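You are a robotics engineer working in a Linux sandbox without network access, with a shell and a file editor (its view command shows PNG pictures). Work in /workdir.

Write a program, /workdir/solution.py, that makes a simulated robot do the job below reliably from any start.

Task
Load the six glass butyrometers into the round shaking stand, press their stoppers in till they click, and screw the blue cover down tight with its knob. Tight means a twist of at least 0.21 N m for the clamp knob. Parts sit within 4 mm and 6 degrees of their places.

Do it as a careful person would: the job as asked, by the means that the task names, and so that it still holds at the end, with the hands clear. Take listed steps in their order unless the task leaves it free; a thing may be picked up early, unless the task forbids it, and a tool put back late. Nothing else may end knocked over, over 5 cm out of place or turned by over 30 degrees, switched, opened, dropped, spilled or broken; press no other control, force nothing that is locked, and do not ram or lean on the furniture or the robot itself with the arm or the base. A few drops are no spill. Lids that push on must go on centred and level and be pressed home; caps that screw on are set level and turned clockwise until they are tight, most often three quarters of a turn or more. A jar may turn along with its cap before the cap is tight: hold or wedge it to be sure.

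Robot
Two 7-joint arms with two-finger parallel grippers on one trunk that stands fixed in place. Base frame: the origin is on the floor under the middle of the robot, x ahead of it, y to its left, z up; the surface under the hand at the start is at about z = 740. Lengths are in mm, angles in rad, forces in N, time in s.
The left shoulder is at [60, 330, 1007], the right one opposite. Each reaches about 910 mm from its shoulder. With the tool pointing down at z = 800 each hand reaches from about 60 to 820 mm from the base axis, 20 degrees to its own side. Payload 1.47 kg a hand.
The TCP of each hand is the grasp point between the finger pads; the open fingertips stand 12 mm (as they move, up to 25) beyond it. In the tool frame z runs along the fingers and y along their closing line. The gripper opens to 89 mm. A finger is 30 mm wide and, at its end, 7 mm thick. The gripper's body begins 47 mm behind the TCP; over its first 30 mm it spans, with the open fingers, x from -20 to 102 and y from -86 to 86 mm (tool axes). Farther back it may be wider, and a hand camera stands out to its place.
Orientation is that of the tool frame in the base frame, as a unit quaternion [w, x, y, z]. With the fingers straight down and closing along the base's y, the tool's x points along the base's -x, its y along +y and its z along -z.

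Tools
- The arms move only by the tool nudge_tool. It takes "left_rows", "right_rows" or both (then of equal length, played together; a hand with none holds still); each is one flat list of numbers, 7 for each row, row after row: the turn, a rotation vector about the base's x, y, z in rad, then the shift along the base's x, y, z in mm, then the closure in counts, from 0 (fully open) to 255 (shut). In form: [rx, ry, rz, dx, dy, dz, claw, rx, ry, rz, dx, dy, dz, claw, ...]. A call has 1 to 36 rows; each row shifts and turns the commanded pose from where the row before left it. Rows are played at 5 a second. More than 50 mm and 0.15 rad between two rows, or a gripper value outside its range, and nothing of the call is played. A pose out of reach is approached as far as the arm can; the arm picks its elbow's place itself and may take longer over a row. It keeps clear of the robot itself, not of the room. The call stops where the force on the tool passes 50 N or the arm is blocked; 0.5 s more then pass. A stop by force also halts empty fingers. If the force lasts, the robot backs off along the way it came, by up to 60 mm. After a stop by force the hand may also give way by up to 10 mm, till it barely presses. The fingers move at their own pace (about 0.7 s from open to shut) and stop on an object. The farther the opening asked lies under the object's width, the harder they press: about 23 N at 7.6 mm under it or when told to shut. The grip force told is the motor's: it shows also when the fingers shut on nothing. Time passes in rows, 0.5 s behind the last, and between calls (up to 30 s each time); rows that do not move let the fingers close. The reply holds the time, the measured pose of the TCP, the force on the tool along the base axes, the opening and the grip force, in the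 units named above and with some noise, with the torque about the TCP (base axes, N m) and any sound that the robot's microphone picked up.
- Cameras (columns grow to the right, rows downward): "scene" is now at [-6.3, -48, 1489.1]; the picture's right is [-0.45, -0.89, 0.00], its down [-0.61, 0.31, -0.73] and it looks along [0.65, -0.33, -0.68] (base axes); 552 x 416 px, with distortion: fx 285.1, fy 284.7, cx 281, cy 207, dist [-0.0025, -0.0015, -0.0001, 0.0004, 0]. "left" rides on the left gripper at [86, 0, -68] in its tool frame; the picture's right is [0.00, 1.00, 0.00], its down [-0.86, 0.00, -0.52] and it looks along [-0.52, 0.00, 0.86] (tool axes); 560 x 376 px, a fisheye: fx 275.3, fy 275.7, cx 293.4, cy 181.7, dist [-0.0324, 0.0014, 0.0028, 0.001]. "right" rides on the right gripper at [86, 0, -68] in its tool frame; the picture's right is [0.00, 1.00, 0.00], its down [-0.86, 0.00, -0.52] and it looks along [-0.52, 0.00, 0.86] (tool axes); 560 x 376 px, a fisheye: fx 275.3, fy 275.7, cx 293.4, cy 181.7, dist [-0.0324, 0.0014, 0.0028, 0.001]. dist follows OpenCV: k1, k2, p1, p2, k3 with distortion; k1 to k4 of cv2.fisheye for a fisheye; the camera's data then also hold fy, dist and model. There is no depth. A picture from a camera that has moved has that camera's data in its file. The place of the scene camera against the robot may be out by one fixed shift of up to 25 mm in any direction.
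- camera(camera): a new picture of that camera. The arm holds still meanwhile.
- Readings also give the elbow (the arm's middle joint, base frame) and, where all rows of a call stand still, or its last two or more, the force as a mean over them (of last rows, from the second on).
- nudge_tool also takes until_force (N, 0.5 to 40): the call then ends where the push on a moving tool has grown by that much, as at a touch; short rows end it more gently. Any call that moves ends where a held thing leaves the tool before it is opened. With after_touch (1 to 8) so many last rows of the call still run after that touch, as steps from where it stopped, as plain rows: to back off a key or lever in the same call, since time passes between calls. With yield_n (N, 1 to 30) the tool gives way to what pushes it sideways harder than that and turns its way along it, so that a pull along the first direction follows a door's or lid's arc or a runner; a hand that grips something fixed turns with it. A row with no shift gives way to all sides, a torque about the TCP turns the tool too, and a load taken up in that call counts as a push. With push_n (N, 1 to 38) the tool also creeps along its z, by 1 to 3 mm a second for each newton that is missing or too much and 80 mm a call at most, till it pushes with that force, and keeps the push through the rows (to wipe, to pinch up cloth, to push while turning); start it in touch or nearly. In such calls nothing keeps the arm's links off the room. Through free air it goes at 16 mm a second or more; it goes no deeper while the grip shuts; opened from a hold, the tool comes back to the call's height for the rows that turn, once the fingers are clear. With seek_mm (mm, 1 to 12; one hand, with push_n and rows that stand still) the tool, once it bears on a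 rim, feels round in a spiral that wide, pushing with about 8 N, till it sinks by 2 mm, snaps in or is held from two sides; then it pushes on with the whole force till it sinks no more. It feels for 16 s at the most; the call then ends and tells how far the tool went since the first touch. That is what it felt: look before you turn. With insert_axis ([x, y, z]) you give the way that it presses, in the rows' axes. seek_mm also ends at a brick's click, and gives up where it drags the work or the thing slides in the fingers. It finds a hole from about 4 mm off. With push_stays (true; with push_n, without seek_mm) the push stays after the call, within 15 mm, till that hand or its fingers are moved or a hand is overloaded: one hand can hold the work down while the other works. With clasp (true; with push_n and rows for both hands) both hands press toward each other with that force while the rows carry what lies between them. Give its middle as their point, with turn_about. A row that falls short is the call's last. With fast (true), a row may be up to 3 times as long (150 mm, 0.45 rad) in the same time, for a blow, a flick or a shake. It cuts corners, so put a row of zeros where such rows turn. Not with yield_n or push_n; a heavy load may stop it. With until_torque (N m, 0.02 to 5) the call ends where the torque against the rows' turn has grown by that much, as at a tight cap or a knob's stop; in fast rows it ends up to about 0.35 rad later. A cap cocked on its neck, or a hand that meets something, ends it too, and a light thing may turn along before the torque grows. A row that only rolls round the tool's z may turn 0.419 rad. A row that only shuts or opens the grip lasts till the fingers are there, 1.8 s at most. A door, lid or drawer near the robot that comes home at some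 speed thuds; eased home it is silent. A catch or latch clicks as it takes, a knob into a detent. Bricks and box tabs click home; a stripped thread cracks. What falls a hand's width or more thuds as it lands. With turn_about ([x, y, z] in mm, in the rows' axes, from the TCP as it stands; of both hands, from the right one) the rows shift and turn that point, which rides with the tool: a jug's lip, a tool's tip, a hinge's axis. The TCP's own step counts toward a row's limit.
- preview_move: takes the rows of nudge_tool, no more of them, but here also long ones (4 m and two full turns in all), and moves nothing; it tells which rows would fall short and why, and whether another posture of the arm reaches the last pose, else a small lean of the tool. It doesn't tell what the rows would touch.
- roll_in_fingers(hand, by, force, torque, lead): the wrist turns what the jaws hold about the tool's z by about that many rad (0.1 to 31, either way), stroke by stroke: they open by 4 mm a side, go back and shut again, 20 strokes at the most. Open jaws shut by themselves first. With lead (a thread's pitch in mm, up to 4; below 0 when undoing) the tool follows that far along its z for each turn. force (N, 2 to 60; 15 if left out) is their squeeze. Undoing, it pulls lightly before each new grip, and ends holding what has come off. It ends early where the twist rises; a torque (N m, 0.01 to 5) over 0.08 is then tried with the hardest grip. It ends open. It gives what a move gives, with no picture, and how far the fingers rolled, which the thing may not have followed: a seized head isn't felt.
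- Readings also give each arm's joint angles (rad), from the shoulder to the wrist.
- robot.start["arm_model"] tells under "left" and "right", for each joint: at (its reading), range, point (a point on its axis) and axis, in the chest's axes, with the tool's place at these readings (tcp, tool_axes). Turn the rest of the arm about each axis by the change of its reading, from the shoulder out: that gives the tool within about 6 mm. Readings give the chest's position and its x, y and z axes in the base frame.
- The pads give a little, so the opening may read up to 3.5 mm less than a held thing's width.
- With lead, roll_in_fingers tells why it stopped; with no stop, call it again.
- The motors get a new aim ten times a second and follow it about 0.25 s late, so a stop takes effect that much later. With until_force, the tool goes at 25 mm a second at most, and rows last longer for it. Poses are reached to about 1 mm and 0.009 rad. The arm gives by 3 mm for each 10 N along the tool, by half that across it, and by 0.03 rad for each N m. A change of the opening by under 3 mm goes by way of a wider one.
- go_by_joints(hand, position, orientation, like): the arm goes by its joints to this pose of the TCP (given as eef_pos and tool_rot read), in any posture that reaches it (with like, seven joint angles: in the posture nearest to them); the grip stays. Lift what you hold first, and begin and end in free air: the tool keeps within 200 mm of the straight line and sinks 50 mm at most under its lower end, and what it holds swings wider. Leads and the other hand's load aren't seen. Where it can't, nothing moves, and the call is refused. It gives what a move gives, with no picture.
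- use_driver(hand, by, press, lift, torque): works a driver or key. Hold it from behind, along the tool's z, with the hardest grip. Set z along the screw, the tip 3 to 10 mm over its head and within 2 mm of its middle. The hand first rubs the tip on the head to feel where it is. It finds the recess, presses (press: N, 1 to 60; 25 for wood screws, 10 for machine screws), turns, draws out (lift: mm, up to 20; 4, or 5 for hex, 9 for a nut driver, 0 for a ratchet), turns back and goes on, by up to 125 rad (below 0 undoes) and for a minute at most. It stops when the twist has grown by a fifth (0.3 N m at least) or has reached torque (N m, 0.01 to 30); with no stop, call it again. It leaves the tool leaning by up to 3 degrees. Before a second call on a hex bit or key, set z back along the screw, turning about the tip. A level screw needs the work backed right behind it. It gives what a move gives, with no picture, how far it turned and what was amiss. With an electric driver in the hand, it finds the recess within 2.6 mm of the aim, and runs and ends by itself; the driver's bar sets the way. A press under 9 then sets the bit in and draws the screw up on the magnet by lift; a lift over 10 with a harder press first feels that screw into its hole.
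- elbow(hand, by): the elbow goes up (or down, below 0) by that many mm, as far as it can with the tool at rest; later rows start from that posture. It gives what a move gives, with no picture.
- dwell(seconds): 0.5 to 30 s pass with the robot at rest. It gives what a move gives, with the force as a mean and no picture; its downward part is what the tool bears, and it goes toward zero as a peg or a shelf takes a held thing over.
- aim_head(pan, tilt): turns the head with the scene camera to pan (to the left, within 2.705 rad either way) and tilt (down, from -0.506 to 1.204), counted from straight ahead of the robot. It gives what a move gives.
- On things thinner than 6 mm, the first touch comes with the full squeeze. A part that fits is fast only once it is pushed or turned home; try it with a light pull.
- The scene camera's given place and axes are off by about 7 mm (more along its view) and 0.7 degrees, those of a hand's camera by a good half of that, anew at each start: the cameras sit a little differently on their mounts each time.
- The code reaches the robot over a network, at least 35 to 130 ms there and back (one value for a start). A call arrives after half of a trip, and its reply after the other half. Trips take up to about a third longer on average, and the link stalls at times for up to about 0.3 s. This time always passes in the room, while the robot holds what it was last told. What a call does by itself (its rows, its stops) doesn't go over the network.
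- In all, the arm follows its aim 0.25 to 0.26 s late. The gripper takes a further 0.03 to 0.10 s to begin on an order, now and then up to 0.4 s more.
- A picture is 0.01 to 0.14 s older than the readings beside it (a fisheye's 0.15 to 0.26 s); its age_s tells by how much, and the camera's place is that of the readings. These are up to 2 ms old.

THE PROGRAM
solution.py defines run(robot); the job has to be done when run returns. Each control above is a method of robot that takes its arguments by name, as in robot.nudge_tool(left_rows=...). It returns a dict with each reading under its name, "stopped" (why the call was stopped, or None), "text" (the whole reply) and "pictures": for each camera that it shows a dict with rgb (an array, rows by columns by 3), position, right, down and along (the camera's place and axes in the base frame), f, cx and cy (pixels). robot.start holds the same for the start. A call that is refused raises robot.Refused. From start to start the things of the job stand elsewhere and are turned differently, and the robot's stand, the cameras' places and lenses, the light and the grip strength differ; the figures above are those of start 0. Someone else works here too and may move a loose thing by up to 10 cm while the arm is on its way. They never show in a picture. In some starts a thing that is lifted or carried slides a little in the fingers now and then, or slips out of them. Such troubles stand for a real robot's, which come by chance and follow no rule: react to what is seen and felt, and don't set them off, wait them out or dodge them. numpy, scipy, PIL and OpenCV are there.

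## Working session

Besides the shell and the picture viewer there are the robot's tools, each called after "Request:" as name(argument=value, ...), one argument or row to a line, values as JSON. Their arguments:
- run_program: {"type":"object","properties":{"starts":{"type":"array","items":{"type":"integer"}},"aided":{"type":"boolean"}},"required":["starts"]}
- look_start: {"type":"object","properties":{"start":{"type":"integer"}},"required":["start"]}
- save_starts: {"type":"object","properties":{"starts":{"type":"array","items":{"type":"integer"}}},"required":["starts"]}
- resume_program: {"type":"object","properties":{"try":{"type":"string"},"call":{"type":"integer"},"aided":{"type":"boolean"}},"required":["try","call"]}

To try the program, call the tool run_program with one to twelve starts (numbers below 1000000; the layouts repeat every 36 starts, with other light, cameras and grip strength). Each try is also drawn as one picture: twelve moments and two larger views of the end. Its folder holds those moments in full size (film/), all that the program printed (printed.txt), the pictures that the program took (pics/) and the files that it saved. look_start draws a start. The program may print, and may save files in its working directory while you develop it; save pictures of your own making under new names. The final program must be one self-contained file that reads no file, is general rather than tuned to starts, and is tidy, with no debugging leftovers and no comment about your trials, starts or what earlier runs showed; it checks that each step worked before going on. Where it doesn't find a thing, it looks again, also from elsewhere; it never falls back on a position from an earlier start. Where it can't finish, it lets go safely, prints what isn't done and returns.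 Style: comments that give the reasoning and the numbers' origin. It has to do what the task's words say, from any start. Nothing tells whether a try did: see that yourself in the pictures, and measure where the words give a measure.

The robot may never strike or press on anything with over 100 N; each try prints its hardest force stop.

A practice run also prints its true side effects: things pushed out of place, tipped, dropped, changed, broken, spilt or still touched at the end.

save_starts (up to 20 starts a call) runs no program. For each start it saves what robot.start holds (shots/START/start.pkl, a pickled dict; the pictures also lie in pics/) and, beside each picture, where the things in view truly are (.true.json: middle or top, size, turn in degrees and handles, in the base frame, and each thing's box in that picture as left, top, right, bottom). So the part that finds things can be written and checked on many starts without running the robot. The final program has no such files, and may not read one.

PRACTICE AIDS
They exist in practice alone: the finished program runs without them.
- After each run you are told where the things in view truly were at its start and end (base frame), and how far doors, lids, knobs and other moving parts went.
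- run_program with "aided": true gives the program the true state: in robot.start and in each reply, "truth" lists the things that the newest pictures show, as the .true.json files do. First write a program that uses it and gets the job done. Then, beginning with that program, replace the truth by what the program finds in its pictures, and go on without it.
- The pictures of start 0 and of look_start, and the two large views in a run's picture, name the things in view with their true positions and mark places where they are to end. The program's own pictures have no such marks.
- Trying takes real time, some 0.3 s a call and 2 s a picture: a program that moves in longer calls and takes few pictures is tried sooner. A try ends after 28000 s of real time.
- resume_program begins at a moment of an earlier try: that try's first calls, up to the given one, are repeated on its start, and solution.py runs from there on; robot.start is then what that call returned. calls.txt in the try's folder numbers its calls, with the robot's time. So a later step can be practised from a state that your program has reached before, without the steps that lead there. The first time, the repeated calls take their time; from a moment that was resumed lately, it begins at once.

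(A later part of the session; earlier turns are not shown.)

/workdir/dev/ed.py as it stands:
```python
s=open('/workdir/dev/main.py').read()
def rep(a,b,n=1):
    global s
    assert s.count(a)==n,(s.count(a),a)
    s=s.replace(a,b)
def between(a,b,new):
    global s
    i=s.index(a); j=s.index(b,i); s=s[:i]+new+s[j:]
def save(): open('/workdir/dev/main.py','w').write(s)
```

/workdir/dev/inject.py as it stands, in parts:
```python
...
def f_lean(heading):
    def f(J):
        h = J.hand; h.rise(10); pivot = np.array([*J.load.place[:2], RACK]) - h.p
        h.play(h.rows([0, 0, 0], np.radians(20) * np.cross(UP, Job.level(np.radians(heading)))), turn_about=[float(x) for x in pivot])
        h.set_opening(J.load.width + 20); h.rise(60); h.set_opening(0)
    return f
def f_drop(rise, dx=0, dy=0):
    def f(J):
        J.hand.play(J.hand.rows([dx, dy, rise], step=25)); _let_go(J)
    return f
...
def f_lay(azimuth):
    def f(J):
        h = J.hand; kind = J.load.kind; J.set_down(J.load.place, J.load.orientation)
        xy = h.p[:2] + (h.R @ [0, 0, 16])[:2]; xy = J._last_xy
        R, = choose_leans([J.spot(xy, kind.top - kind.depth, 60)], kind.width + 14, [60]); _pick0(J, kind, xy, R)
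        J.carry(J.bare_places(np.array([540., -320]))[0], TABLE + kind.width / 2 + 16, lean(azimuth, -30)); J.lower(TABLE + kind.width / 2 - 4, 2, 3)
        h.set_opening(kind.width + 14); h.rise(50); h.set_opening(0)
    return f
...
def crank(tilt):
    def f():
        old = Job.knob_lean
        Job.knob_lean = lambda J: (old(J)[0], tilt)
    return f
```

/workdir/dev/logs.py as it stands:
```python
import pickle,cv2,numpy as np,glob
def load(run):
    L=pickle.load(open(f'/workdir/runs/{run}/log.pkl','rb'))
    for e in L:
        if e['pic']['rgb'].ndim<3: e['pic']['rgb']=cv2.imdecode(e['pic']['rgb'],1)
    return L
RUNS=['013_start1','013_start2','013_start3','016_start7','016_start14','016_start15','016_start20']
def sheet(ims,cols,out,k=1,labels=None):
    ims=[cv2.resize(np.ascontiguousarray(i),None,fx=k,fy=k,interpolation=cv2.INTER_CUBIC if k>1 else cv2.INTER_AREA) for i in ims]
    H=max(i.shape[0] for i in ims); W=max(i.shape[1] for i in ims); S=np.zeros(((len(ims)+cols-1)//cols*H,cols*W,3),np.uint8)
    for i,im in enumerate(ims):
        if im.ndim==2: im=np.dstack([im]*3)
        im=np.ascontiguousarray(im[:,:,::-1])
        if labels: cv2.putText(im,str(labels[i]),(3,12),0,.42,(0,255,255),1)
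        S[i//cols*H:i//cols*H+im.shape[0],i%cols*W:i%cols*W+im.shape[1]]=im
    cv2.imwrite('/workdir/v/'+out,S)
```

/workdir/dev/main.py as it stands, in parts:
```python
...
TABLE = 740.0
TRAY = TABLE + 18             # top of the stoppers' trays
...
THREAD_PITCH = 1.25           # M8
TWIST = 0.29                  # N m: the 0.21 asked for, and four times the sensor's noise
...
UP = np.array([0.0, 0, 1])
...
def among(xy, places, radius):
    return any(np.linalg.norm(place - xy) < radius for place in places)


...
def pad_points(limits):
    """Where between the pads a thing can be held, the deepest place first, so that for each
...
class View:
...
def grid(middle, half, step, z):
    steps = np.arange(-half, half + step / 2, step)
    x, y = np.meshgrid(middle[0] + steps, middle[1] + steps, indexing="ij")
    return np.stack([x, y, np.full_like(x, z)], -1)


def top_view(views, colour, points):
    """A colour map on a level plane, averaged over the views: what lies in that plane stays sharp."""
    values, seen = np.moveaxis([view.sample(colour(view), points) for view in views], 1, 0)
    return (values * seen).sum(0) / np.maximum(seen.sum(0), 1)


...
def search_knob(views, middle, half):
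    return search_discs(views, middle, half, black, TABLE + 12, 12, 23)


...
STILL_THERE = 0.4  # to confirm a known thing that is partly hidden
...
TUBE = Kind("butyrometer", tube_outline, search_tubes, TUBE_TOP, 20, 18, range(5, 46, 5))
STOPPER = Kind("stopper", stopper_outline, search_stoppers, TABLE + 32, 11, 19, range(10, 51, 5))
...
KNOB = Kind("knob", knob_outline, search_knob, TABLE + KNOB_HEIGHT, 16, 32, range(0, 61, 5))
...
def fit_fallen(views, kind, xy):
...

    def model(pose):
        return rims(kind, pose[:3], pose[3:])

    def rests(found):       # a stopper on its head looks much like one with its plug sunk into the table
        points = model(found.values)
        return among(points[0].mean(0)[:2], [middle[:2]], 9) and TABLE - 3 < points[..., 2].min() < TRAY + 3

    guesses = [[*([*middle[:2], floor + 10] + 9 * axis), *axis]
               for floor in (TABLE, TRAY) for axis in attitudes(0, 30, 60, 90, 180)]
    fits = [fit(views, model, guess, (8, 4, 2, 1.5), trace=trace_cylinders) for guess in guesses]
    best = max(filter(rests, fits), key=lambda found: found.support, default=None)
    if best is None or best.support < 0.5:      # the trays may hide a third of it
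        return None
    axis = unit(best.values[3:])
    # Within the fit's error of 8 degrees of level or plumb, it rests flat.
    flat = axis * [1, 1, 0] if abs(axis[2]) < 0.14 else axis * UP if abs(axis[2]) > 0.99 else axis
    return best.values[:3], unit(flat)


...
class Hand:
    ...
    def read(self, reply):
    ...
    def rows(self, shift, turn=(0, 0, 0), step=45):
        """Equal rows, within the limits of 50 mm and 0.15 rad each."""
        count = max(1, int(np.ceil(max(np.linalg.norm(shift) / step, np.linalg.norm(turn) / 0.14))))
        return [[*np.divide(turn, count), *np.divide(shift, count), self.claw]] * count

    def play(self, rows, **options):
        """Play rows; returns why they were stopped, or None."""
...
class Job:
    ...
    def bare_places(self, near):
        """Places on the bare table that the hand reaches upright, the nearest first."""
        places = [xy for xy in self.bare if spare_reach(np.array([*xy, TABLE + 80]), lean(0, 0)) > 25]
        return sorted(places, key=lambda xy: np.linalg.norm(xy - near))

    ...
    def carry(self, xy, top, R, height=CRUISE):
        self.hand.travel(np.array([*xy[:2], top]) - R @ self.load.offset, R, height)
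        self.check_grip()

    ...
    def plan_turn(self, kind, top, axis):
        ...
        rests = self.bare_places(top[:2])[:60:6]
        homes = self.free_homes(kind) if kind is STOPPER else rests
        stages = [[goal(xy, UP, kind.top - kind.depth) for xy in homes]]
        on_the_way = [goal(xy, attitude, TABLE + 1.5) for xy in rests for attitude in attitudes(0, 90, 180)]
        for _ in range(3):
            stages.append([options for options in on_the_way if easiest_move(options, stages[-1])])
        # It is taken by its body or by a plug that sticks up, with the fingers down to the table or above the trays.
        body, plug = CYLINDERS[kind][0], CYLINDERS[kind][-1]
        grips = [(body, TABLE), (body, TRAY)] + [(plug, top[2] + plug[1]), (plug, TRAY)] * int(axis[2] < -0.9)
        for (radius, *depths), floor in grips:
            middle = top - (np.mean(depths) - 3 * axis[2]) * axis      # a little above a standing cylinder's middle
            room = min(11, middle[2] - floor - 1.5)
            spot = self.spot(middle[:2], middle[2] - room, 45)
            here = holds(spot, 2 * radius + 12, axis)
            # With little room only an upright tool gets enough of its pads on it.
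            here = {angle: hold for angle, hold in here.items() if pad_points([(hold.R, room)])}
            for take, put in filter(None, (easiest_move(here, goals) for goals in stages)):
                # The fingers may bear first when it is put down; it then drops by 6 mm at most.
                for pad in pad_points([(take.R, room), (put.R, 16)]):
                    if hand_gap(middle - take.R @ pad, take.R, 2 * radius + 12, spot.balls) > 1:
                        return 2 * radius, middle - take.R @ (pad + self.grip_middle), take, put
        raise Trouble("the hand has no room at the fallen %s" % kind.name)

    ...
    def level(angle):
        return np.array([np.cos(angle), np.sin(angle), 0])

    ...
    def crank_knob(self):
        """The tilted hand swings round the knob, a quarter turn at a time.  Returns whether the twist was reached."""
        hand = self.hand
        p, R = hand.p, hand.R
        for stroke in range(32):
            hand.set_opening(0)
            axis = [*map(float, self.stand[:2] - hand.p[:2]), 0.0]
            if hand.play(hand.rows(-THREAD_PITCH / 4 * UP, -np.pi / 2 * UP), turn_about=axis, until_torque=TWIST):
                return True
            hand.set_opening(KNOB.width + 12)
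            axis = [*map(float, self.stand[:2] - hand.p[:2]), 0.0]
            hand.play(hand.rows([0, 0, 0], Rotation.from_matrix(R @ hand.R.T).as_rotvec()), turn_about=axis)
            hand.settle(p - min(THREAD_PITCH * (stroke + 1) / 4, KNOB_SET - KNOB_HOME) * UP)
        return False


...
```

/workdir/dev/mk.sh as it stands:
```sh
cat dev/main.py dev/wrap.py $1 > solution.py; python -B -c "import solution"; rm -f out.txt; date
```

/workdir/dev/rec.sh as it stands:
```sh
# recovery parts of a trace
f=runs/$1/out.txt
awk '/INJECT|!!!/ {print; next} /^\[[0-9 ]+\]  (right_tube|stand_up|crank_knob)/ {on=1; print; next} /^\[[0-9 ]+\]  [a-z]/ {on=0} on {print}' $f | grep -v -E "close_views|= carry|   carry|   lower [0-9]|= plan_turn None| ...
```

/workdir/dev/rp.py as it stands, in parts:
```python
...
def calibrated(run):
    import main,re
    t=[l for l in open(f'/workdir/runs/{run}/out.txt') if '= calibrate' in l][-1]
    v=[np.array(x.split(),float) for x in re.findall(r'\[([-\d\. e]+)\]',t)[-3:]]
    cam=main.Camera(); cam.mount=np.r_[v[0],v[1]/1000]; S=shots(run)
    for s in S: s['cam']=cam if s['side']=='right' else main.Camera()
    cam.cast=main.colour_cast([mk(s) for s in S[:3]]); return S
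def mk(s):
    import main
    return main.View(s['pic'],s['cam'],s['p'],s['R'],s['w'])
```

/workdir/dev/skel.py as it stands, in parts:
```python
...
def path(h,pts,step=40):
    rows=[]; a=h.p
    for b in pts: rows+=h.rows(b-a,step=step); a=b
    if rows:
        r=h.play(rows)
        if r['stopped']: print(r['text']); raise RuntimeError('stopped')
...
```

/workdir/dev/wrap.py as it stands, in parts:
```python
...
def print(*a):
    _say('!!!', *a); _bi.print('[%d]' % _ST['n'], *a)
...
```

```bash
cd /workdir/dev && python - <<'E'
exec(open('ed.py').read())
rep("""            # With little room only an upright tool gets enough of its pads on it.
            here = {angle: hold for angle, hold in here.items() if pad_points([(hold.R, room)])}
""","""            if room < 6:        # too little for a tilted tool, which has only a corner of its pads so low
                here = {angle: hold for angle, hold in here.items() if hold.tilt < 22 and pad_points([(hold.R, room)])}
""")
rep("if best is None or best.support < 0.5:      # the trays may hide a third of it","if best is None or best.support < STILL_THERE:      # the trays may hide much of it")
save()
E
python - <<'E'
import pickle
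F=pickle.load(open('/tmp/ff2.pkl','rb')); del F[7]; pickle.dump(F,open('/tmp/ff2.pkl','wb'))
E
python u5.py | cut -c1-130 | sed 's/stopper //; s/\.0//g' | grep -E "t180|NO"
```

```text
 4 [732, -302] z[740, 766] t180 | err 2 tilt 179 | w20 take t60 e0.5 put t-30 axz 0 pad [-10.  20.] 0+4s
 5 [764, -253] z[740, 766] t180 | err 2.5 tilt 179 | w20 take t30 e0.6 put t30 axz -1 pad [-9. 20.] 0+4s
 7 [674, -159] z[740, 766] t180 | err 14.1 tilt 179 | w20 take t60 e0.4 put t-30 axz 0 pad [-9. 19.] 7+4s
 9 [724, -203] z[740, 766] t180 | err 2 tilt 179 | w11 take t60 e0.3 put t-30 axz 0 pad [-13.  21.] 0+4s
11 [791, -189] z[740, 766] t180 | err 1.7 tilt 179 | w20 take t30 e0.6 put t30 axz -1 pad [-10.  20.] 0+4s
12 [632, -217] z[740, 766] t180 | err 1.7 tilt 179 | w20 take t60 e0.7 put t-30 axz 0 pad [-10.  20.] 0+4s
26 [660, -144] z[740, 766] t180 | err 1.6 tilt 179 | w11 take t60 e0.3 put t-30 axz 0 pad [-13.  21.] 0+4s
27 [683, -247] z[740, 766] t180 | err 2.6 tilt 179 | w11 take t60 e0.3 put t-30 axz 0 pad [-12.  21.] 0+4s
32 [704, -183] z[740, 766] t180 | err 2.6 tilt 179 | w11 take t20 e0.8 put t20 axz -1 pad [-11.  21.] 0+4s
36 [762, -267] z[740, 766] t180 | err 2.1 tilt 179 | w20 take t40 e0.9 put t40 axz -1 pad [-11.  19.] 0+4s
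```

```bash
cd /workdir/dev && python - <<'E'
exec(open('ed.py').read())
rep("""        grips = [(body, TABLE), (body, TRAY)] + [(plug, top[2] + plug[1]), (plug, TRAY)] * int(axis[2] < -0.9)
        for (radius, *depths), floor in grips:
""","""        for (radius, *depths), floor in ((body, TABLE), (body, TRAY), (plug, TRAY)):
""")
between('    def rests(found):','    guesses = [[*([*middle','''    def rests(found):
        """On the table, on a tray, or with its plug in a tray's hole."""
        points = model(found.values)
        low = points[..., 2].min()
        borne = min(abs(low - TABLE), abs(low - TRAY)) < 3 or (found.values[5] > 0 and TABLE < low < TRAY)
        return borne and among(points[0].mean(0)[:2], [middle[:2]], 9)

''')
save()
E
rm /tmp/ff2.pkl; python u5.py | cut -c1-130 | sed 's/stopper //; s/\.0//g' | awk '{print}' | grep -E "t180|NO|t9|t75|t86" | cut -d'|' -f1-3 | sed 's/ [0-9]*+[0-9]*s//'
```

```text
 2 [693, -211] z[754, 782] t90 | err 0.7 tilt 90 | w20 take t60 e0.7 put t60 axz 0 pad [-9. 17.]
 4 [732, -302] z[740, 766] t180 | err 2 tilt 179 | w20 take t60 e0.5 put t-30 axz 0 pad [-10.  20.]
 5 [764, -253] z[740, 766] t180 | err 2.5 tilt 179 | w20 take t30 e0.6 put t30 axz -1 pad [-9. 20.]
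 7 [674, -159] z[740, 766] t180 | err 2 tilt 0 | w20 take t50 e0.6 put t50 axz 1 pad [-10.  18.]
 8 [689, -276] z[739, 762] t90 | err 1.1 tilt 90 | w20 take t20 e0.4 put t20 axz 0 pad [-5. 18.]
 9 [724, -203] z[740, 766] t180 | err 2 tilt 179 | w11 take t0 e0.8 put t0 axz -1 pad [ 0. 23.]
11 [791, -189] z[740, 766] t180 | err 1.7 tilt 179 | w20 take t30 e0.6 put t30 axz -1 pad [-10.  20.]
12 [632, -217] z[740, 766] t180 | err 1.7 tilt 179 | w20 take t60 e0.7 put t-30 axz 0 pad [-10.  20.]
18 knob [533, -188] z[734, 777] t86 | err 2.2 tilt 90 | w32 take t60 e1.3 put t-30 axz 1 pad [-6. 18.]
19 [645, -172] z[751, 781] t75 | err 1.9 tilt 72 | w20 take t7 e1.4 put t-10 axz 0 pad [-3. 17.]
22 [719, -176] z[754, 782] t92 | err 1.6 tilt 90 | w20 take t0 e0.9 put t0 axz 0 pad [ 0. 16.]
25 [612, -239] z[739, 761] t90 | err 1.5 tilt 90 | w20 take t0 e1.5 put t0 axz 0 pad [ 0. 15.]
26 [660, -144] z[740, 766] t180 | err 1.6 tilt 179 | w11 take t10 e1.1 put t10 axz -1 pad [-11.  24.]
27 [683, -247] z[740, 766] t180 | err 2.6 tilt 179 | w11 take t10 e1.4 put t10 axz -1 pad [-12.  23.]
29 [720, -255] z[754, 782] t90 | err 0.2 tilt 90 | w20 take t30 e0.4 put t30 axz 0 pad [-7. 16.]
30 [813, -186] z[739, 761] t90 | err 2 tilt 90 | w20 take t20 e1.4 put t20 axz 0 pad [-8. 16.]
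32 [704, -183] z[740, 766] t180 | err 2.6 tilt 179 | w11 take t10 e1.4 put t10 axz -1 pad [-11.  23.]
36 [762, -267] z[740, 766] t180 | err 2.1 tilt 179 | w20 take t40 e0.9 put t40 axz -1 pad [-11.  19.]
```

```bash
cd /workdir && grep -A40 "  crank_knob" runs/027_start8/out.txt | cut -c1-220 | head -12; python - <<'E'
import sys; sys.path.insert(0,'dev')
from rp import *
L=pickle.load(open('runs/027_start8/log.pkl','rb'))
C=[(i,kw,r) for i,(n,kw,r,tag) in enumerate(L) if 'crank' in tag and 'until_torque' in kw]
for i,kw,r in C[:2]+C[-3:]: print(i,r['right_eef_pos'],r['right_force'],r['right_torque'],r['right_grip_width'],(r['stopped'] or '')[:100])
print(len(C))
E
cat runs/027_start8/printed.txt | tail -3; ls runs/027_start8
```

```text
[837 1102]    crank_knob
[980 1340]        > nudge_tool {'turn_about': [1.351022907638594, 1.3673729844445006, 0.0], 'until_torque': 0.29} | row 3: the torque grew by the amount asked | [] F [-2.1, 0.8, 0.4] z [678.4, -445.7, 1009.5] 
[980 1340]     = crank_knob True
[982 1342]    height_of knob 998.5
[984 1344]       fit Fit([ 680.8 -444.5  999.4] 0.98 61)
[984 1344]     = height_of 999.4
[984 1344]  withdraw
[986 1346]  !!! Done: six butyrometers loaded and stoppered, the cover on and its knob tight.
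839 [680.2, -443.6, 1017.7] [-0.5, -2.4, -1.2] [0.02, -0.03, 0.04] 31.4 
844 [679.6, -443.0, 1017.7] [2.7, -1.9, 0.4] [-0.05, -0.01, 0.04] 31.3 
970 [679.9, -443.7, 1010.3] [-1.7, -1.2, -0.4] [-0.09, 0.1, 0.0] 31.6 
975 [679.7, -443.6, 1009.8] [-1.2, -1.1, 1.7] [0.08, -0.02, 0.1] 31.4 
980 [678.4, -445.7, 1009.5] [-2.1, 0.8, 0.4] [-0.09, 0.01, -0.22] 31.5 stopped in row 3 (right hand): the torque grew by the amount asked; the commanded pose is now the me
25
[339] Trouble: the stopper is not in the fingers
[479] Trouble: the stopper is not in the fingers
[986] Done: six butyrometers loaded and stoppered, the cover on and its knob tight.
calls.txt
film
film.png
log.pkl
out.txt
pics
printed.txt
solution.py
```

```bash
cd /workdir/dev && python - <<'E'
exec(open('ed.py').read())
rep("""            if hand.play(hand.rows(-THREAD_PITCH / 4 * UP, -np.pi / 2 * UP), turn_about=axis, until_torque=TWIST):
                return True
""","""            stopped = hand.play(hand.rows(-THREAD_PITCH / 4 * UP, -np.pi / 2 * UP), turn_about=axis, until_torque=TWIST)
            if stopped:
                return "torque" in stopped
""")
save()
s=open('inject.py').read()
s=s.replace("J.carry(J.bare_places(np.array([540., -320]))[0], TABLE + kind.width / 2 + 16","J.carry(J.bare_places(np.array([555., -250]))[0], TABLE + kind.width / 2 + 16")
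open('inject.py','w').write(s)
E
cat > x4.py <<'E'
_SCENARIOS = {
 5: [(STOPPER, 2, f_drop(10)), (STOPPER, 5, f_drop(20))],
 9: [(TUBE, 4, f_lean(-90)), (STOPPER, 1, f_drop(25)), (STOPPER, 4, f_drop(35))],
 22: [(STOPPER, 6, f_drop(30, 0, 8)), (KNOB, 1, f_lay(50)), crank(30)],
 25: [(STOPPER, 2, f_drop(40)), (STOPPER, 4, f_drop(15)), (KNOB, 1, f_lay(-100))],
 12: [(STOPPER, 1, f_drop(0)), (STOPPER, 3, f_drop(28)), (STOPPER, 6, f_drop(18))],
 11: [(TUBE, 6, f_lean(60)), (STOPPER, 3, f_drop(22, 4, 4)), (STOPPER, 5, f_drop(45))],
}
E
cd ..; cat dev/inject.py dev/x4.py > dev/xx.py; sh dev/mk.sh dev/xx.py
```

```text
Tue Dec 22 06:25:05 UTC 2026
```

Request:
run_program(
  starts=[5,9,22,25,12,11],
  aided=true,
)

```text
start 5: the program ran to its end; ended at 1284 s after 766 calls; force stops 0; side effects: none; picture: runs/028_start5/film.png
truly, at the start (base frame, mm): shaking stand middle [682.0, -418.0, 865.0], turned -157.0 degrees; butyrometer middle [502.0, -446.0, 841.0], turned -135.0 degrees; butyrometer middle [442.0, -506.0, 841.0], turned -135.0 degrees; butyrometer middle [555.0, -499.0, 841.0], turned -135.0 degrees; butyrometer middle [495.0, -559.0, 841.0], turned -135.0 degrees; butyrometer middle [608.0, -552.0, 841.0], turned -135.0 degrees; butyrometer middle [548.0, -612.0, 841.0], turned -135.0 degrees; stand cover middle [823.0, -291.0, 755.0], turned -138.0 degrees; rubber stopper middle [646.0, -172.0, 759.0], turned -135.0 degrees; rubber stopper middle [688.0, -130.0, 759.0], turned -135.0 degrees; rubber stopper middle [682.0, -209.0, 759.0], turned -135.0 degrees; rubber stopper middle [725.0, -166.0, 759.0], turned -135.0 degrees; rubber stopper middle [719.0, -246.0, 759.0], turned -135.0 degrees; rubber stopper middle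 [762.0, -203.0, 759.0], turned -135.0 degrees; clamp knob middle [903.0, -175.0, 751.0], turned -163.0 degrees
truly, at the end (base frame, mm): shaking stand middle [681.0, -418.0, 865.0], turned -158.0 degrees; butyrometer middle [721.0, -449.0, 841.0], turned -57.0 degrees; butyrometer middle [633.0, -438.0, 841.0], turned -155.0 degrees; butyrometer middle [729.0, -399.0, 841.0], turned 175.0 degrees; butyrometer middle [640.0, -386.0, 841.0], turned -95.0 degrees; butyrometer middle [688.0, -366.0, 841.0], turned -156.0 degrees; butyrometer middle [673.0, -469.0, 841.0], turned -85.0 degrees; stand cover middle [681.0, -418.0, 960.0], turned -98.0 degrees; rubber stopper middle [688.0, -366.0, 937.0], turned 121.0 degrees; rubber stopper middle [640.0, -386.0, 937.0], turned -126.0 degrees; rubber stopper middle [729.0, -399.0, 937.0], turned -142.0 degrees; rubber stopper middle [633.0, -438.0, 937.0], turned -136.0 degrees; rubber stopper middle [721.0, -449.0, 937.0], turned -126.0 degrees; rubber stopper middle [674.0, -469.0, 937.0], turned -86.0 degrees; clamp knob middle [681.0, -418.0, 987.0], turned -170.0 degrees
[214] Trouble: the stopper is not in the fingers
[280] Trouble: the stopper is not in the fingers
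[440] Trouble: the right hand doesn't get to its place
[488] Trouble: the right hand doesn't get to its place
[766] Done: six butyrometers loaded and stoppered, the cover on and its knob tight.

start 9: the program ran to its end; ended at 812 s after 558 calls; force stops 4, the hardest at 76 N; side effects: none; picture: runs/028_start9/film.png
truly, at the start (base frame, mm): shaking stand middle [691.0, -426.0, 865.0], turned -147.0 degrees; butyrometer middle [502.0, -446.0, 841.0], turned -135.0 degrees; butyrometer middle [442.0, -506.0, 841.0], turned -135.0 degrees; butyrometer middle [555.0, -499.0, 841.0], turned -135.0 degrees; butyrometer middle [495.0, -559.0, 841.0], turned -135.0 degrees; butyrometer middle [608.0, -552.0, 841.0], turned -135.0 degrees; butyrometer middle [548.0, -612.0, 841.0], turned -135.0 degrees; stand cover middle [867.0, -249.0, 755.0], turned -138.0 degrees; rubber stopper middle [646.0, -172.0, 759.0], turned -135.0 degrees; rubber stopper middle [688.0, -130.0, 759.0], turned -135.0 degrees; rubber stopper middle [682.0, -209.0, 759.0], turned -135.0 degrees; rubber stopper middle [725.0, -166.0, 759.0], turned -135.0 degrees; rubber stopper middle [719.0, -246.0, 759.0], turned -135.0 degrees; rubber stopper middle [762.0, -203.0, 759.0], turned -135.0 degrees; clamp knob middle [720.0, -91.0, 751.0], turned -136.0 degrees
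truly, at the end (base frame, mm): shaking stand middle [691.0, -426.0, 865.0], turned -147.0 degrees; butyrometer middle [689.0, -374.0, 841.0], turned -145.0 degrees; butyrometer middle [648.0, -454.0, 841.0], turned -144.0 degrees; butyrometer middle [738.0, -450.0, 841.0], turned -145.0 degrees; butyrometer middle [694.0, -478.0, 841.0], turned -85.0 degrees; butyrometer middle [734.0, -398.0, 841.0], turned 175.0 degrees; butyrometer middle [646.0, -402.0, 841.0], turned -73.0 degrees; stand cover middle [867.0, -249.0, 755.0], turned -138.0 degrees; rubber stopper middle [646.0, -172.0, 759.0], turned -135.0 degrees; rubber stopper middle [688.0, -130.0, 759.0], turned -135.0 degrees; rubber stopper middle [682.0, -209.0, 759.0], turned -135.0 degrees; rubber stopper middle [725.0, -166.0, 759.0], turned -135.0 degrees; rubber stopper middle [747.0, -292.0, 753.0], turned -175.0 degrees; rubber stopper middle [762.0, -203.0, 759.0], turned -135.0 degrees; clamp knob middle [720.0, -91.0, 751.0], turned -136.0 degrees
[143] Trouble: the butyrometer is not in the fingers
[330] Trouble: the stopper is not in the fingers
[385] Trouble: stopped in row 1 (right hand): the force on the tool passed its limit at 55 N (the readings are from after the stop); the commanded pose is now the measured one
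[444] Trouble: stopped in row 1 (right hand): the force on the tool passed its limit at 62 N (the readings are from after the stop); the commanded pose is now the measured one
[499] Trouble: stopped in row 1 (right hand): the force on the tool passed its limit at 66 N (the readings are from after the stop); the commanded pose is now the measured one
[554] Trouble: stopped in row 1 (right hand): the force on the tool passed its limit at 76 N (the readings are from after the stop); the commanded pose is now the measured one
[558] Not done: 6 stopper(s) to put in, 1 cover(s) to put in, 1 knob(s) to put in, the knob to tighten.

start 22: the program ran to its end; ended at 1074 s after 757 calls; force stops 0; side effects: none; picture: runs/028_start22/film.png
truly, at the start (base frame, mm): shaking stand middle [707.0, -418.0, 865.0], turned -130.0 degrees; butyrometer middle [502.0, -446.0, 841.0], turned -135.0 degrees; butyrometer middle [442.0, -506.0, 841.0], turned -135.0 degrees; butyrometer middle [555.0, -499.0, 841.0], turned -135.0 degrees; butyrometer middle [495.0, -559.0, 841.0], turned -135.0 degrees; butyrometer middle [608.0, -552.0, 841.0], turned -135.0 degrees; butyrometer middle [548.0, -612.0, 841.0], turned -135.0 degrees; stand cover middle [828.0, -280.0, 755.0], turned -133.0 degrees; rubber stopper middle [646.0, -172.0, 759.0], turned -135.0 degrees; rubber stopper middle [688.0, -130.0, 759.0], turned -135.0 degrees; rubber stopper middle [682.0, -209.0, 759.0], turned -135.0 degrees; rubber stopper middle [725.0, -166.0, 759.0], turned -135.0 degrees; rubber stopper middle [719.0, -246.0, 759.0], turned -135.0 degrees; rubber stopper middle [762.0, -203.0, 759.0], turned -135.0 degrees; clamp knob middle [855.0, -124.0, 751.0], turned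 -103.0 degrees
truly, at the end (base frame, mm): shaking stand middle [707.0, -418.0, 865.0], turned -130.0 degrees; butyrometer middle [690.0, -370.0, 841.0], turned -138.0 degrees; butyrometer middle [674.0, -459.0, 841.0], turned -125.0 degrees; butyrometer middle [656.0, -409.0, 841.0], turned 175.0 degrees; butyrometer middle [741.0, -378.0, 841.0], turned -164.0 degrees; stand cover middle [708.0, -419.0, 960.0], turned -131.0 degrees; rubber stopper middle [674.0, -459.0, 937.0], turned -125.0 degrees; rubber stopper middle [656.0, -409.0, 937.0], turned -27.0 degrees; rubber stopper middle [741.0, -378.0, 937.0], turned -105.0 degrees; rubber stopper middle [690.0, -370.0, 937.0], turned -149.0 degrees; rubber stopper middle [759.0, -428.0, 937.0], turned -135.0 degrees; rubber stopper middle [725.0, -467.0, 937.0], turned -146.0 degrees; clamp knob middle [541.0, -254.0, 756.0], turned -43.0 degrees; pump cap middle [993.0, -4.0, 780.0], turned -135.0 degrees
[317] Trouble: the stopper is not in the fingers
[610] Trouble: the knob is not in the fingers
[678] Trouble: the right hand doesn't get to its place
[748] Trouble: the right hand doesn't get to its place
[752] Trouble: the right hand doesn't get to its place
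[755] Trouble: the right hand doesn't get to its place
[757] Trouble while withdrawing: the right hand doesn't get to its place
[757] Not done: 1 knob(s) to put in, the knob to tighten.

start 25: the program ran to its end; ended at 1185 s after 812 calls; force stops 0; side effects: none; picture: runs/028_start25/film.png
truly, at the start (base frame, mm): shaking stand middle [713.0, -417.0, 865.0], turned -127.0 degrees; butyrometer middle [502.0, -446.0, 841.0], turned -135.0 degrees; butyrometer middle [442.0, -506.0, 841.0], turned -135.0 degrees; butyrometer middle [555.0, -499.0, 841.0], turned -135.0 degrees; butyrometer middle [495.0, -559.0, 841.0], turned -135.0 degrees; butyrometer middle [608.0, -552.0, 841.0], turned -135.0 degrees; butyrometer middle [548.0, -612.0, 841.0], turned -135.0 degrees; stand cover middle [842.0, -275.0, 755.0], turned -135.0 degrees; rubber stopper middle [646.0, -172.0, 759.0], turned -135.0 degrees; rubber stopper middle [688.0, -130.0, 759.0], turned -135.0 degrees; rubber stopper middle [682.0, -209.0, 759.0], turned -135.0 degrees; rubber stopper middle [725.0, -166.0, 759.0], turned -135.0 degrees; rubber stopper middle [762.0, -203.0, 759.0], turned -135.0 degrees; clamp knob middle [849.0, -100.0, 751.0], turned -162.0 degrees
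truly, at the end (base frame, mm): shaking stand middle [713.0, -417.0, 865.0], turned -127.0 degrees; butyrometer middle [691.0, -369.0, 841.0], turned -124.0 degrees; butyrometer middle [682.0, -458.0, 841.0], turned -124.0 degrees; butyrometer middle [661.0, -412.0, 841.0], turned -65.0 degrees; butyrometer middle [743.0, -376.0, 841.0], turned -165.0 degrees; stand cover middle [712.0, -418.0, 960.0], turned -126.0 degrees; rubber stopper middle [691.0, -369.0, 937.0], turned -145.0 degrees; rubber stopper middle [661.0, -412.0, 937.0], turned -145.0 degrees; rubber stopper middle [733.0, -465.0, 937.0], turned -159.0 degrees; rubber stopper middle [682.0, -458.0, 937.0], turned -95.0 degrees; rubber stopper middle [764.0, -424.0, 937.0], turned -135.0 degrees; rubber stopper middle [743.0, -376.0, 937.0], turned -85.0 degrees; clamp knob middle [557.0, -236.0, 756.0], turned 161.0 degrees
[235] Trouble: the stopper is not in the fingers
[473] Trouble: the stopper is not in the fingers
[744] Trouble: the knob is not in the fingers
[761] Trouble: the knob is not where it was
[777] Trouble: the knob is not where it was
[793] Trouble: the knob is not where it was
[809] Trouble: the knob is not where it was
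[812] Not done: 1 knob(s) to put in, the knob to tighten.

start 12: the program ran to its end; ended at 1214 s after 755 calls; force stops 0; side effects: none; picture: runs/028_start12/film.png
truly, at the start (base frame, mm): shaking stand middle [697.0, -411.0, 865.0], turned -150.0 degrees; butyrometer middle [502.0, -446.0, 841.0], turned -135.0 degrees; butyrometer middle [442.0, -506.0, 841.0], turned -135.0 degrees; butyrometer middle [555.0, -499.0, 841.0], turned -135.0 degrees; butyrometer middle [495.0, -559.0, 841.0], turned -135.0 degrees; butyrometer middle [608.0, -552.0, 841.0], turned -135.0 degrees; butyrometer middle [548.0, -612.0, 841.0], turned -135.0 degrees; stand cover middle [849.0, -273.0, 755.0], turned -133.0 degrees; rubber stopper middle [646.0, -172.0, 759.0], turned -135.0 degrees; rubber stopper middle [688.0, -130.0, 759.0], turned -135.0 degrees; rubber stopper middle [682.0, -209.0, 759.0], turned -135.0 degrees; rubber stopper middle [725.0, -166.0, 759.0], turned -135.0 degrees; rubber stopper middle [719.0, -246.0, 759.0], turned -135.0 degrees; rubber stopper middle [762.0, -203.0, 759.0], turned -135.0 degrees; clamp knob middle [713.0, -85.0, 751.0], turned -139.0 degrees
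truly, at the end (base frame, mm): shaking stand middle [697.0, -411.0, 865.0], turned -150.0 degrees; butyrometer middle [742.0, -438.0, 841.0], turned -57.0 degrees; butyrometer middle [652.0, -437.0, 841.0], turned -144.0 degrees; butyrometer middle [697.0, -358.0, 841.0], turned -154.0 degrees; butyrometer middle [696.0, -463.0, 841.0], turned -87.0 degrees; butyrometer middle [742.0, -386.0, 841.0], turned 176.0 degrees; butyrometer middle [652.0, -384.0, 841.0], turned -94.0 degrees; stand cover middle [697.0, -411.0, 960.0], turned -150.0 degrees; rubber stopper middle [697.0, -358.0, 937.0], turned 131.0 degrees; rubber stopper middle [652.0, -384.0, 937.0], turned -165.0 degrees; rubber stopper middle [742.0, -386.0, 937.0], turned 86.0 degrees; rubber stopper middle [652.0, -437.0, 937.0], turned -125.0 degrees; rubber stopper middle [742.0, -437.0, 937.0], turned 179.0 degrees; rubber stopper middle [696.0, -463.0, 937.0], turned -85.0 degrees; clamp knob middle [697.0, -411.0, 987.0], turned -158.0 degrees
[230] Trouble: the stopper is not in the fingers
[355] Trouble: the stopper is not in the fingers
[506] Trouble: the stopper is not in the fingers
[671] Trouble: the cover is not where it was
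[755] Done: six butyrometers loaded and stoppered, the cover on and its knob tight.

start 11: the program ran to its end; ended at 1347 s after 835 calls; force stops 0; side effects: none; picture: runs/028_start11/film.png
truly, at the start (base frame, mm): shaking stand middle [635.0, -390.0, 865.0], turned -124.0 degrees; butyrometer middle [502.0, -446.0, 841.0], turned -135.0 degrees; butyrometer middle [442.0, -506.0, 841.0], turned -135.0 degrees; butyrometer middle [555.0, -499.0, 841.0], turned -135.0 degrees; butyrometer middle [495.0, -559.0, 841.0], turned -135.0 degrees; butyrometer middle [608.0, -552.0, 841.0], turned -135.0 degrees; butyrometer middle [548.0, -612.0, 841.0], turned -135.0 degrees; stand cover middle [803.0, -306.0, 755.0], turned -134.0 degrees; rubber stopper middle [646.0, -172.0, 759.0], turned -135.0 degrees; rubber stopper middle [688.0, -130.0, 759.0], turned -135.0 degrees; rubber stopper middle [682.0, -209.0, 759.0], turned -135.0 degrees; rubber stopper middle [725.0, -166.0, 759.0], turned -135.0 degrees; rubber stopper middle [719.0, -246.0, 759.0], turned -135.0 degrees; rubber stopper middle [762.0, -203.0, 759.0], turned -135.0 degrees; clamp knob middle [813.0, -143.0, 751.0], turned -130.0 degrees
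truly, at the end (base frame, mm): shaking stand middle [635.0, -391.0, 865.0], turned -124.0 degrees; butyrometer middle [583.0, -387.0, 841.0], turned -65.0 degrees; butyrometer middle [664.0, -348.0, 841.0], turned -85.0 degrees; butyrometer middle [612.0, -344.0, 841.0], turned -124.0 degrees; butyrometer middle [606.0, -435.0, 841.0], turned -133.0 degrees; stand cover middle [635.0, -390.0, 960.0], turned -124.0 degrees; rubber stopper middle [664.0, -348.0, 937.0], turned -100.0 degrees; rubber stopper middle [583.0, -387.0, 937.0], turned -145.0 degrees; rubber stopper middle [657.0, -438.0, 937.0], turned 166.0 degrees; rubber stopper middle [612.0, -344.0, 937.0], turned -145.0 degrees; rubber stopper middle [687.0, -395.0, 937.0], turned -145.0 degrees; rubber stopper middle [606.0, -435.0, 937.0], turned 135.0 degrees; clamp knob middle [635.0, -391.0, 987.0], turned -110.0 degrees
[191] Trouble: the butyrometer is not in the fingers
[345] Trouble: the stopper is not in the fingers
[503] Trouble: the stopper is not in the fingers
[835] Done: six butyrometers loaded and stoppered, the cover on and its knob tight.
```

```bash
cd /workdir && sh dev/rec.sh 028_start9 220 | grep -A5 -m1 "stand_up"; grep -B3 -m1 "passed its limit" runs/028_start9/out.txt | cut -c1-260; python - <<'E'
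import sys; sys.path.insert(0,'dev')
from rp import *
def show(run,a,b):
    L=pickle.load(open('runs/%s/log.pkl'%run,'rb'))
    for i in range(a,b):
        n,kw,r,tag=L[i]
        if n!='nudge_tool': continue
        rows=np.reshape(kw['right_rows'],(-1,7)); w,x,y,z=r['right_tool_rot']; R=Rotation.from_quat([x,y,z,w]).as_matrix()
        print(i,tag[-22:],len(rows),rows[:,3:6].sum(0).round(),np.degrees(rows[:,:3].sum(0)).round(),'->',r['right_eef_pos'],'az%.0f t%.0f'%(np.degrees(np.arctan2(R[1,0],R[0,0])),np.degrees(np.arcsin(R[2,0]))),np.round(r['right_joint angles'],2).tolist(),r['right_elbow'])
show('028_start9',381,386); print(); show('028_start22',674,679); print(); show('028_start22',746,753); print(); show('028_start5',438,441)
L=pickle.load(open('runs/028_start5/log.pkl','rb')); print(np.round(L[0][2]['arm_model']['right']['range'],2).tolist())
E
```

```text
[363 501] stand_up stopper
[381 526] fit_fallen [ 746.6 -291.2 741.4] [-0.0, -0.0, -1.0] TRUE ([747.0, -292.0, 753.0], [740.0, 766.0], 180)
[381 526] = plan_turn (20, [ 734.2 -292.9 767.3], Hold(0.42 [ 747. -291.] ax[-0.0, -0.0, -1.0] R(az5,t60)), Hold(0.65 [ 632. -250.] ax[-1.0, -0.0, 0.0] R(az-5,t30)))
[385 544] > {} | row 1: the force on the tool passed its limit at 55 N (the readings are from after the stop) | [] F [1.2, -0.3, 1.7] z [737.5, -294.3, 845.5] 
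[385 544] !!! Trouble: stopped in row 1 (right hand): the force on the tool passed its limit at 55 N (the readings are from after the stop); the commanded pose is now the measured one
[421 587] stand_up stopper
[381 526]      fit_fallen [ 746.6 -291.2  741.4] [-0.0, -0.0, -1.0] TRUE ([747.0, -292.0, 753.0], [740.0, 766.0], 180)
[381 526]   plan_turn stopper [ 746.6 -291.2  741.4] [-0. -0. -1.]
[381 526]    = plan_turn (20, [ 734.2 -292.9  767.3], Hold(0.42 [ 747. -291.] ax[-0.0, -0.0, -1.0] R(az5,t60)), Hold(0.65 [ 632. -250.] ax[-1.0, -0.0, 0.0] R(az-5,t30)))
[385 544]      > nudge_tool {} | row 1: the force on the tool passed its limit at 55 N (the readings are from after the stop) | [] F [1.2, -0.3, 1.7] z [737.5, -294.3, 845.5] 
382 /stand_up 5 [-32.  -2. 195.] [0. 0. 0.] -> [709.8, -291.5, 1042.2] az60 t-0 [-2.7, -1.19, 1.26, 0.65, 1.57, 2.05, -1.33] [321.8, -261.5, 1132.0]
383 /stand_up 10 [24. -1. -2.] [ 34. -52. -50.] -> [737.8, -292.2, 1039.8] az5 t60 [-1.93, -1.56, 1.28, 1.97, 2.25, 1.15, -0.94] [212.3, -73.3, 1027.7]
384 /stand_up 6 [  -4.   -1. -227.] [0. 0. 0.] -> [735.7, -294.5, 847.2] az11 t60 [-1.87, -1.68, 1.68, 1.98, 2.62, 0.85, -1.22] [195.7, -69.4, 971.2]
385 /stand_up 1 [ -1.   2. -35.] [4. 1. 1.] -> [737.5, -294.3, 845.5] az13 t60 [-1.87, -1.66, 1.69, 1.96, 2.6, 0.82, -1.24] [195.5, -67.9, 976.6]

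675 /stand_up/close_views 5 [-50. -24. 195.] [0. 0. 0.] -> [650.2, -45.9, 1041.8] az60 t0 [-2.34, -1.13, 1.47, 0.6, 1.39, 1.98, -0.9] [279.8, -179.9, 1136.0]
676 /stand_up/close_views 20 [-4.  4. -2.] [   0.    0. -160.] -> [647.4, -42.1, 1038.6] az-100 t-0 [-2.32, -1.14, 1.46, 0.63, 1.4, 1.98, 1.89] [276.8, -171.5, 1134.5]
677 /stand_up/close_views 6 [  73.   37. -194.] [0. 0. 0.] -> [700.1, -14.2, 872.5] az-100 t-0 [-2.49, -1.39, 1.58, 0.39, 1.49, 1.73, 2.0] [319.5, -195.2, 1060.9]
678 /stand_up/close_views 1 [ 20.   9. -28.] [0. 0. 0.] -> [700.3, -14.4, 871.5] az-100 t-0 [-2.48, -1.39, 1.58, 0.4, 1.49, 1.73, 2.0] [320.4, -192.6, 1058.5]

746 /stand_up/close_views 20 [-2.  6. -1.] [  -0.   -0. -160.] -> [647.5, -41.1, 1038.7] az-100 t0 [-2.33, -1.08, 1.65, 0.6, 1.22, 1.93, 1.91] [276.5, -179.8, 1138.7]
747 /stand_up/close_views 6 [  73.   36. -194.] [0. 0. 0.] -> [699.6, -15.4, 872.3] az-100 t0 [-2.47, -1.36, 1.76, 0.42, 1.31, 1.69, 1.99] [317.2, -190.5, 1059.0]
748 /stand_up/close_views 1 [ 21.  10. -27.] [0. 0. 0.] -> [700.2, -14.9, 870.1] az-100 t0 [-2.49, -1.36, 1.76, 0.39, 1.31, 1.69, 2.0] [321.7, -194.9, 1057.0]
749 /free_hand 4 [ 0.  0. 30.] [0. 0. 0.] -> [697.5, -15.9, 898.5] az-100 t-0 [-2.5, -1.34, 1.66, 0.36, 1.41, 1.75, 2.01] [321.0, -201.0, 1070.7]
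750 /survey 4 [-48. -24. 142.] [0. 0. 0.] -> [697.4, -15.9, 899.3] az-100 t-0 [-2.5, -1.34, 1.66, 0.36, 1.41, 1.75, 2.01] [317.7, -200.5, 1072.2]
751 /survey 4 [-48. -24. 141.] [0. 0. 0.] -> [649.9, -38.8, 1039.4] az-100 t1 [-2.67, -1.06, 3.08, 0.19, 0.04, 1.89, 2.19] [312.4, -205.9, 1104.0]
752 /survey 11 [-180. -431.   91.] [-29. -13.  68.] -> [641.7, -60.0, 1043.6] az-97 t1 [-2.71, -1.18, 2.99, -0.07, 0.13, 2.02, 2.12] [328.7, -216.2, 1070.1]

439 /stand_up 5 [  0.   0. 195.] [0. 0. 0.] -> [548.5, -273.8, 1040.5] az60 t0 [-1.67, -0.29, 1.62, 1.78, 0.3, 1.35, -1.16] [121.2, -249.8, 1287.2]
440 /stand_up 23 [ 5. 14. -0.] [ 44.  78. 156.] -> [550.5, -267.4, 1040.6] az128 t22 [-2.88, -1.01, 2.44, 0.36, 0.5, 2.5, -2.4] [328.2, -294.1, 1126.7]
[[-3.05, 3.05], [-2.02, 2.06], [-3.05, 3.05], [-0.05, 3.16], [-3.05, 3.05], [-1.66, 3.11], [-3.05, 3.05]]
```

```bash
cd /workdir && python - <<'E'
import sys; sys.path.insert(0,'dev')
from rp import *
L=pickle.load(open('runs/028_start9/log.pkl','rb'))
print(L[384][2]['text'][-900:]); print(L[384][2]['right_force'], L[384][2]['right_torque'], L[384][2]['left_eef_pos'], L[384][2]['left_elbow'])
print(L[385][2]['text'][-300:])
E
ls runs/028_start9/film; grep -n -i -A3 "elbow" dev/kin.py | head -20
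```

```text
t: 543.0
left_eef_pos: [540.1, 271.9, 1068.4]
left_tool_rot: [0.611, 0.357, 0.355, -0.611]
left_force: [-1.0, 0.1, -0.1]
left_torque: [-0.05, 0.0, -0.02]
left_grip_width: 88.5
left_grip_force: 0.0
left_joint angles: [-0.229, 0.581, -0.204, 1.939, 1.66, 2.304, 0.749]
left_elbow: [257.1, 384.7, 1223.8]
right_eef_pos: [735.7, -294.5, 847.2]
right_tool_rot: [0.011, 0.863, 0.05, 0.502]
right_force: [-4.6, 3.9, 41.4]
right_torque: [-2.58, 1.31, -0.26]
right_grip_width: 32.6
right_grip_force: 3.3
right_joint angles: [-1.873, -1.679, 1.676, 1.977, 2.621, 0.853, -1.218]
right_elbow: [195.7, -69.4, 971.2]
right joints allow a turn about the tool's z of: [5.934, -2.094]
chest position: [-0.8, 0.6, 1006.9]
chest axes: [[1.0, 0.0, 0.001], [0.0, 1.0, -0.0006], [-0.001, 0.0006, 1.0]]
head pan, tilt: [-0.649, 0.67]
[-4.6, 3.9, 41.4] [-2.58, 1.31, -0.26] [540.1, 271.9, 1068.4] [257.1, 384.7, 1223.8]

chest axes: [[1.0, 0.0, 0.0], [0.0, 1.0, -0.0001], [0.0, 0.0001, 1.0]]
head pan, tilt: [-0.649, 0.67]
stops so far: 1, the hardest at 55 N
stopped in row 1 (right hand): the force on the tool passed its limit at 55 N (the readings are from after the stop); the commanded pose is now the measured one
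00_0s.png
01_40s.png
02_69s.png
03_106s.png
04_135s.png
05_186s.png
06_235s.png
07_344s.png
08_428s.png
09_599s.png
10_710s.png
11_812s.png
```

```bash
cd /workdir/dev && grep -E "close_views \[" ../runs/028_start22/out.txt | grep -v "=" | cut -c1-60 | tail -6; cat > u7.py <<'E'
from rp import *; import main as M
S=calibrated('028_start22'); V=[mk(s) for s in S if 610<s['i']<645][:9]; print(len(V))
P=M.grid(M.WORK_MIDDLE,M.WORK_HALF,2,752)
rgb=np.stack([M.top_view(V,lambda v,c=c:v.tone[...,c]**2,P) for c in range(3)],-1).astype(np.uint8)
g=(M.top_view(V,M.green,P)*255).astype(np.uint8); g=np.stack([g]*3,-1).copy()
for xy in M.search_knob(V,M.WORK_MIDDLE,M.WORK_HALF):
    c=((xy-M.WORK_MIDDLE+380)/2).astype(int); cv2.circle(g,(int(c[1]),int(c[0])),12,(255,0,0),1)
    ring=np.array([[[*(xy+45*M.Job.level(a)[:2]),740] for a in np.arange(0,6.28,.2)]]); print(xy,'%.2f'%M.top_view(V,M.green,ring).mean(),end='; ')
sheet([rgb[::-1,::-1].copy(),g[::-1,::-1].copy()],2,'a.png',1.2,['',''])
E
python u7.py
```

```text
[639 908]   close_views [995.3  -2.9] 780.0
[656 932]   close_views [943.3  93.1] 780.0
[674 960]   close_views [989.3 127.1] 780.0
[709 1006]   close_views [995.3  -2.9] 780.0
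[726 1029]   close_views [943.3  93.1] 780.0
[744 1055]   close_views [989.3 127.1] 780.0
9
[996.  -4.] 0.82; [ 540. -254.] 1.00; [ 644. -410.] 0.44; [ 914. -438.] 0.14; [ 440. -254.] 0.45; [ 316. -380.] 0.46; 
```

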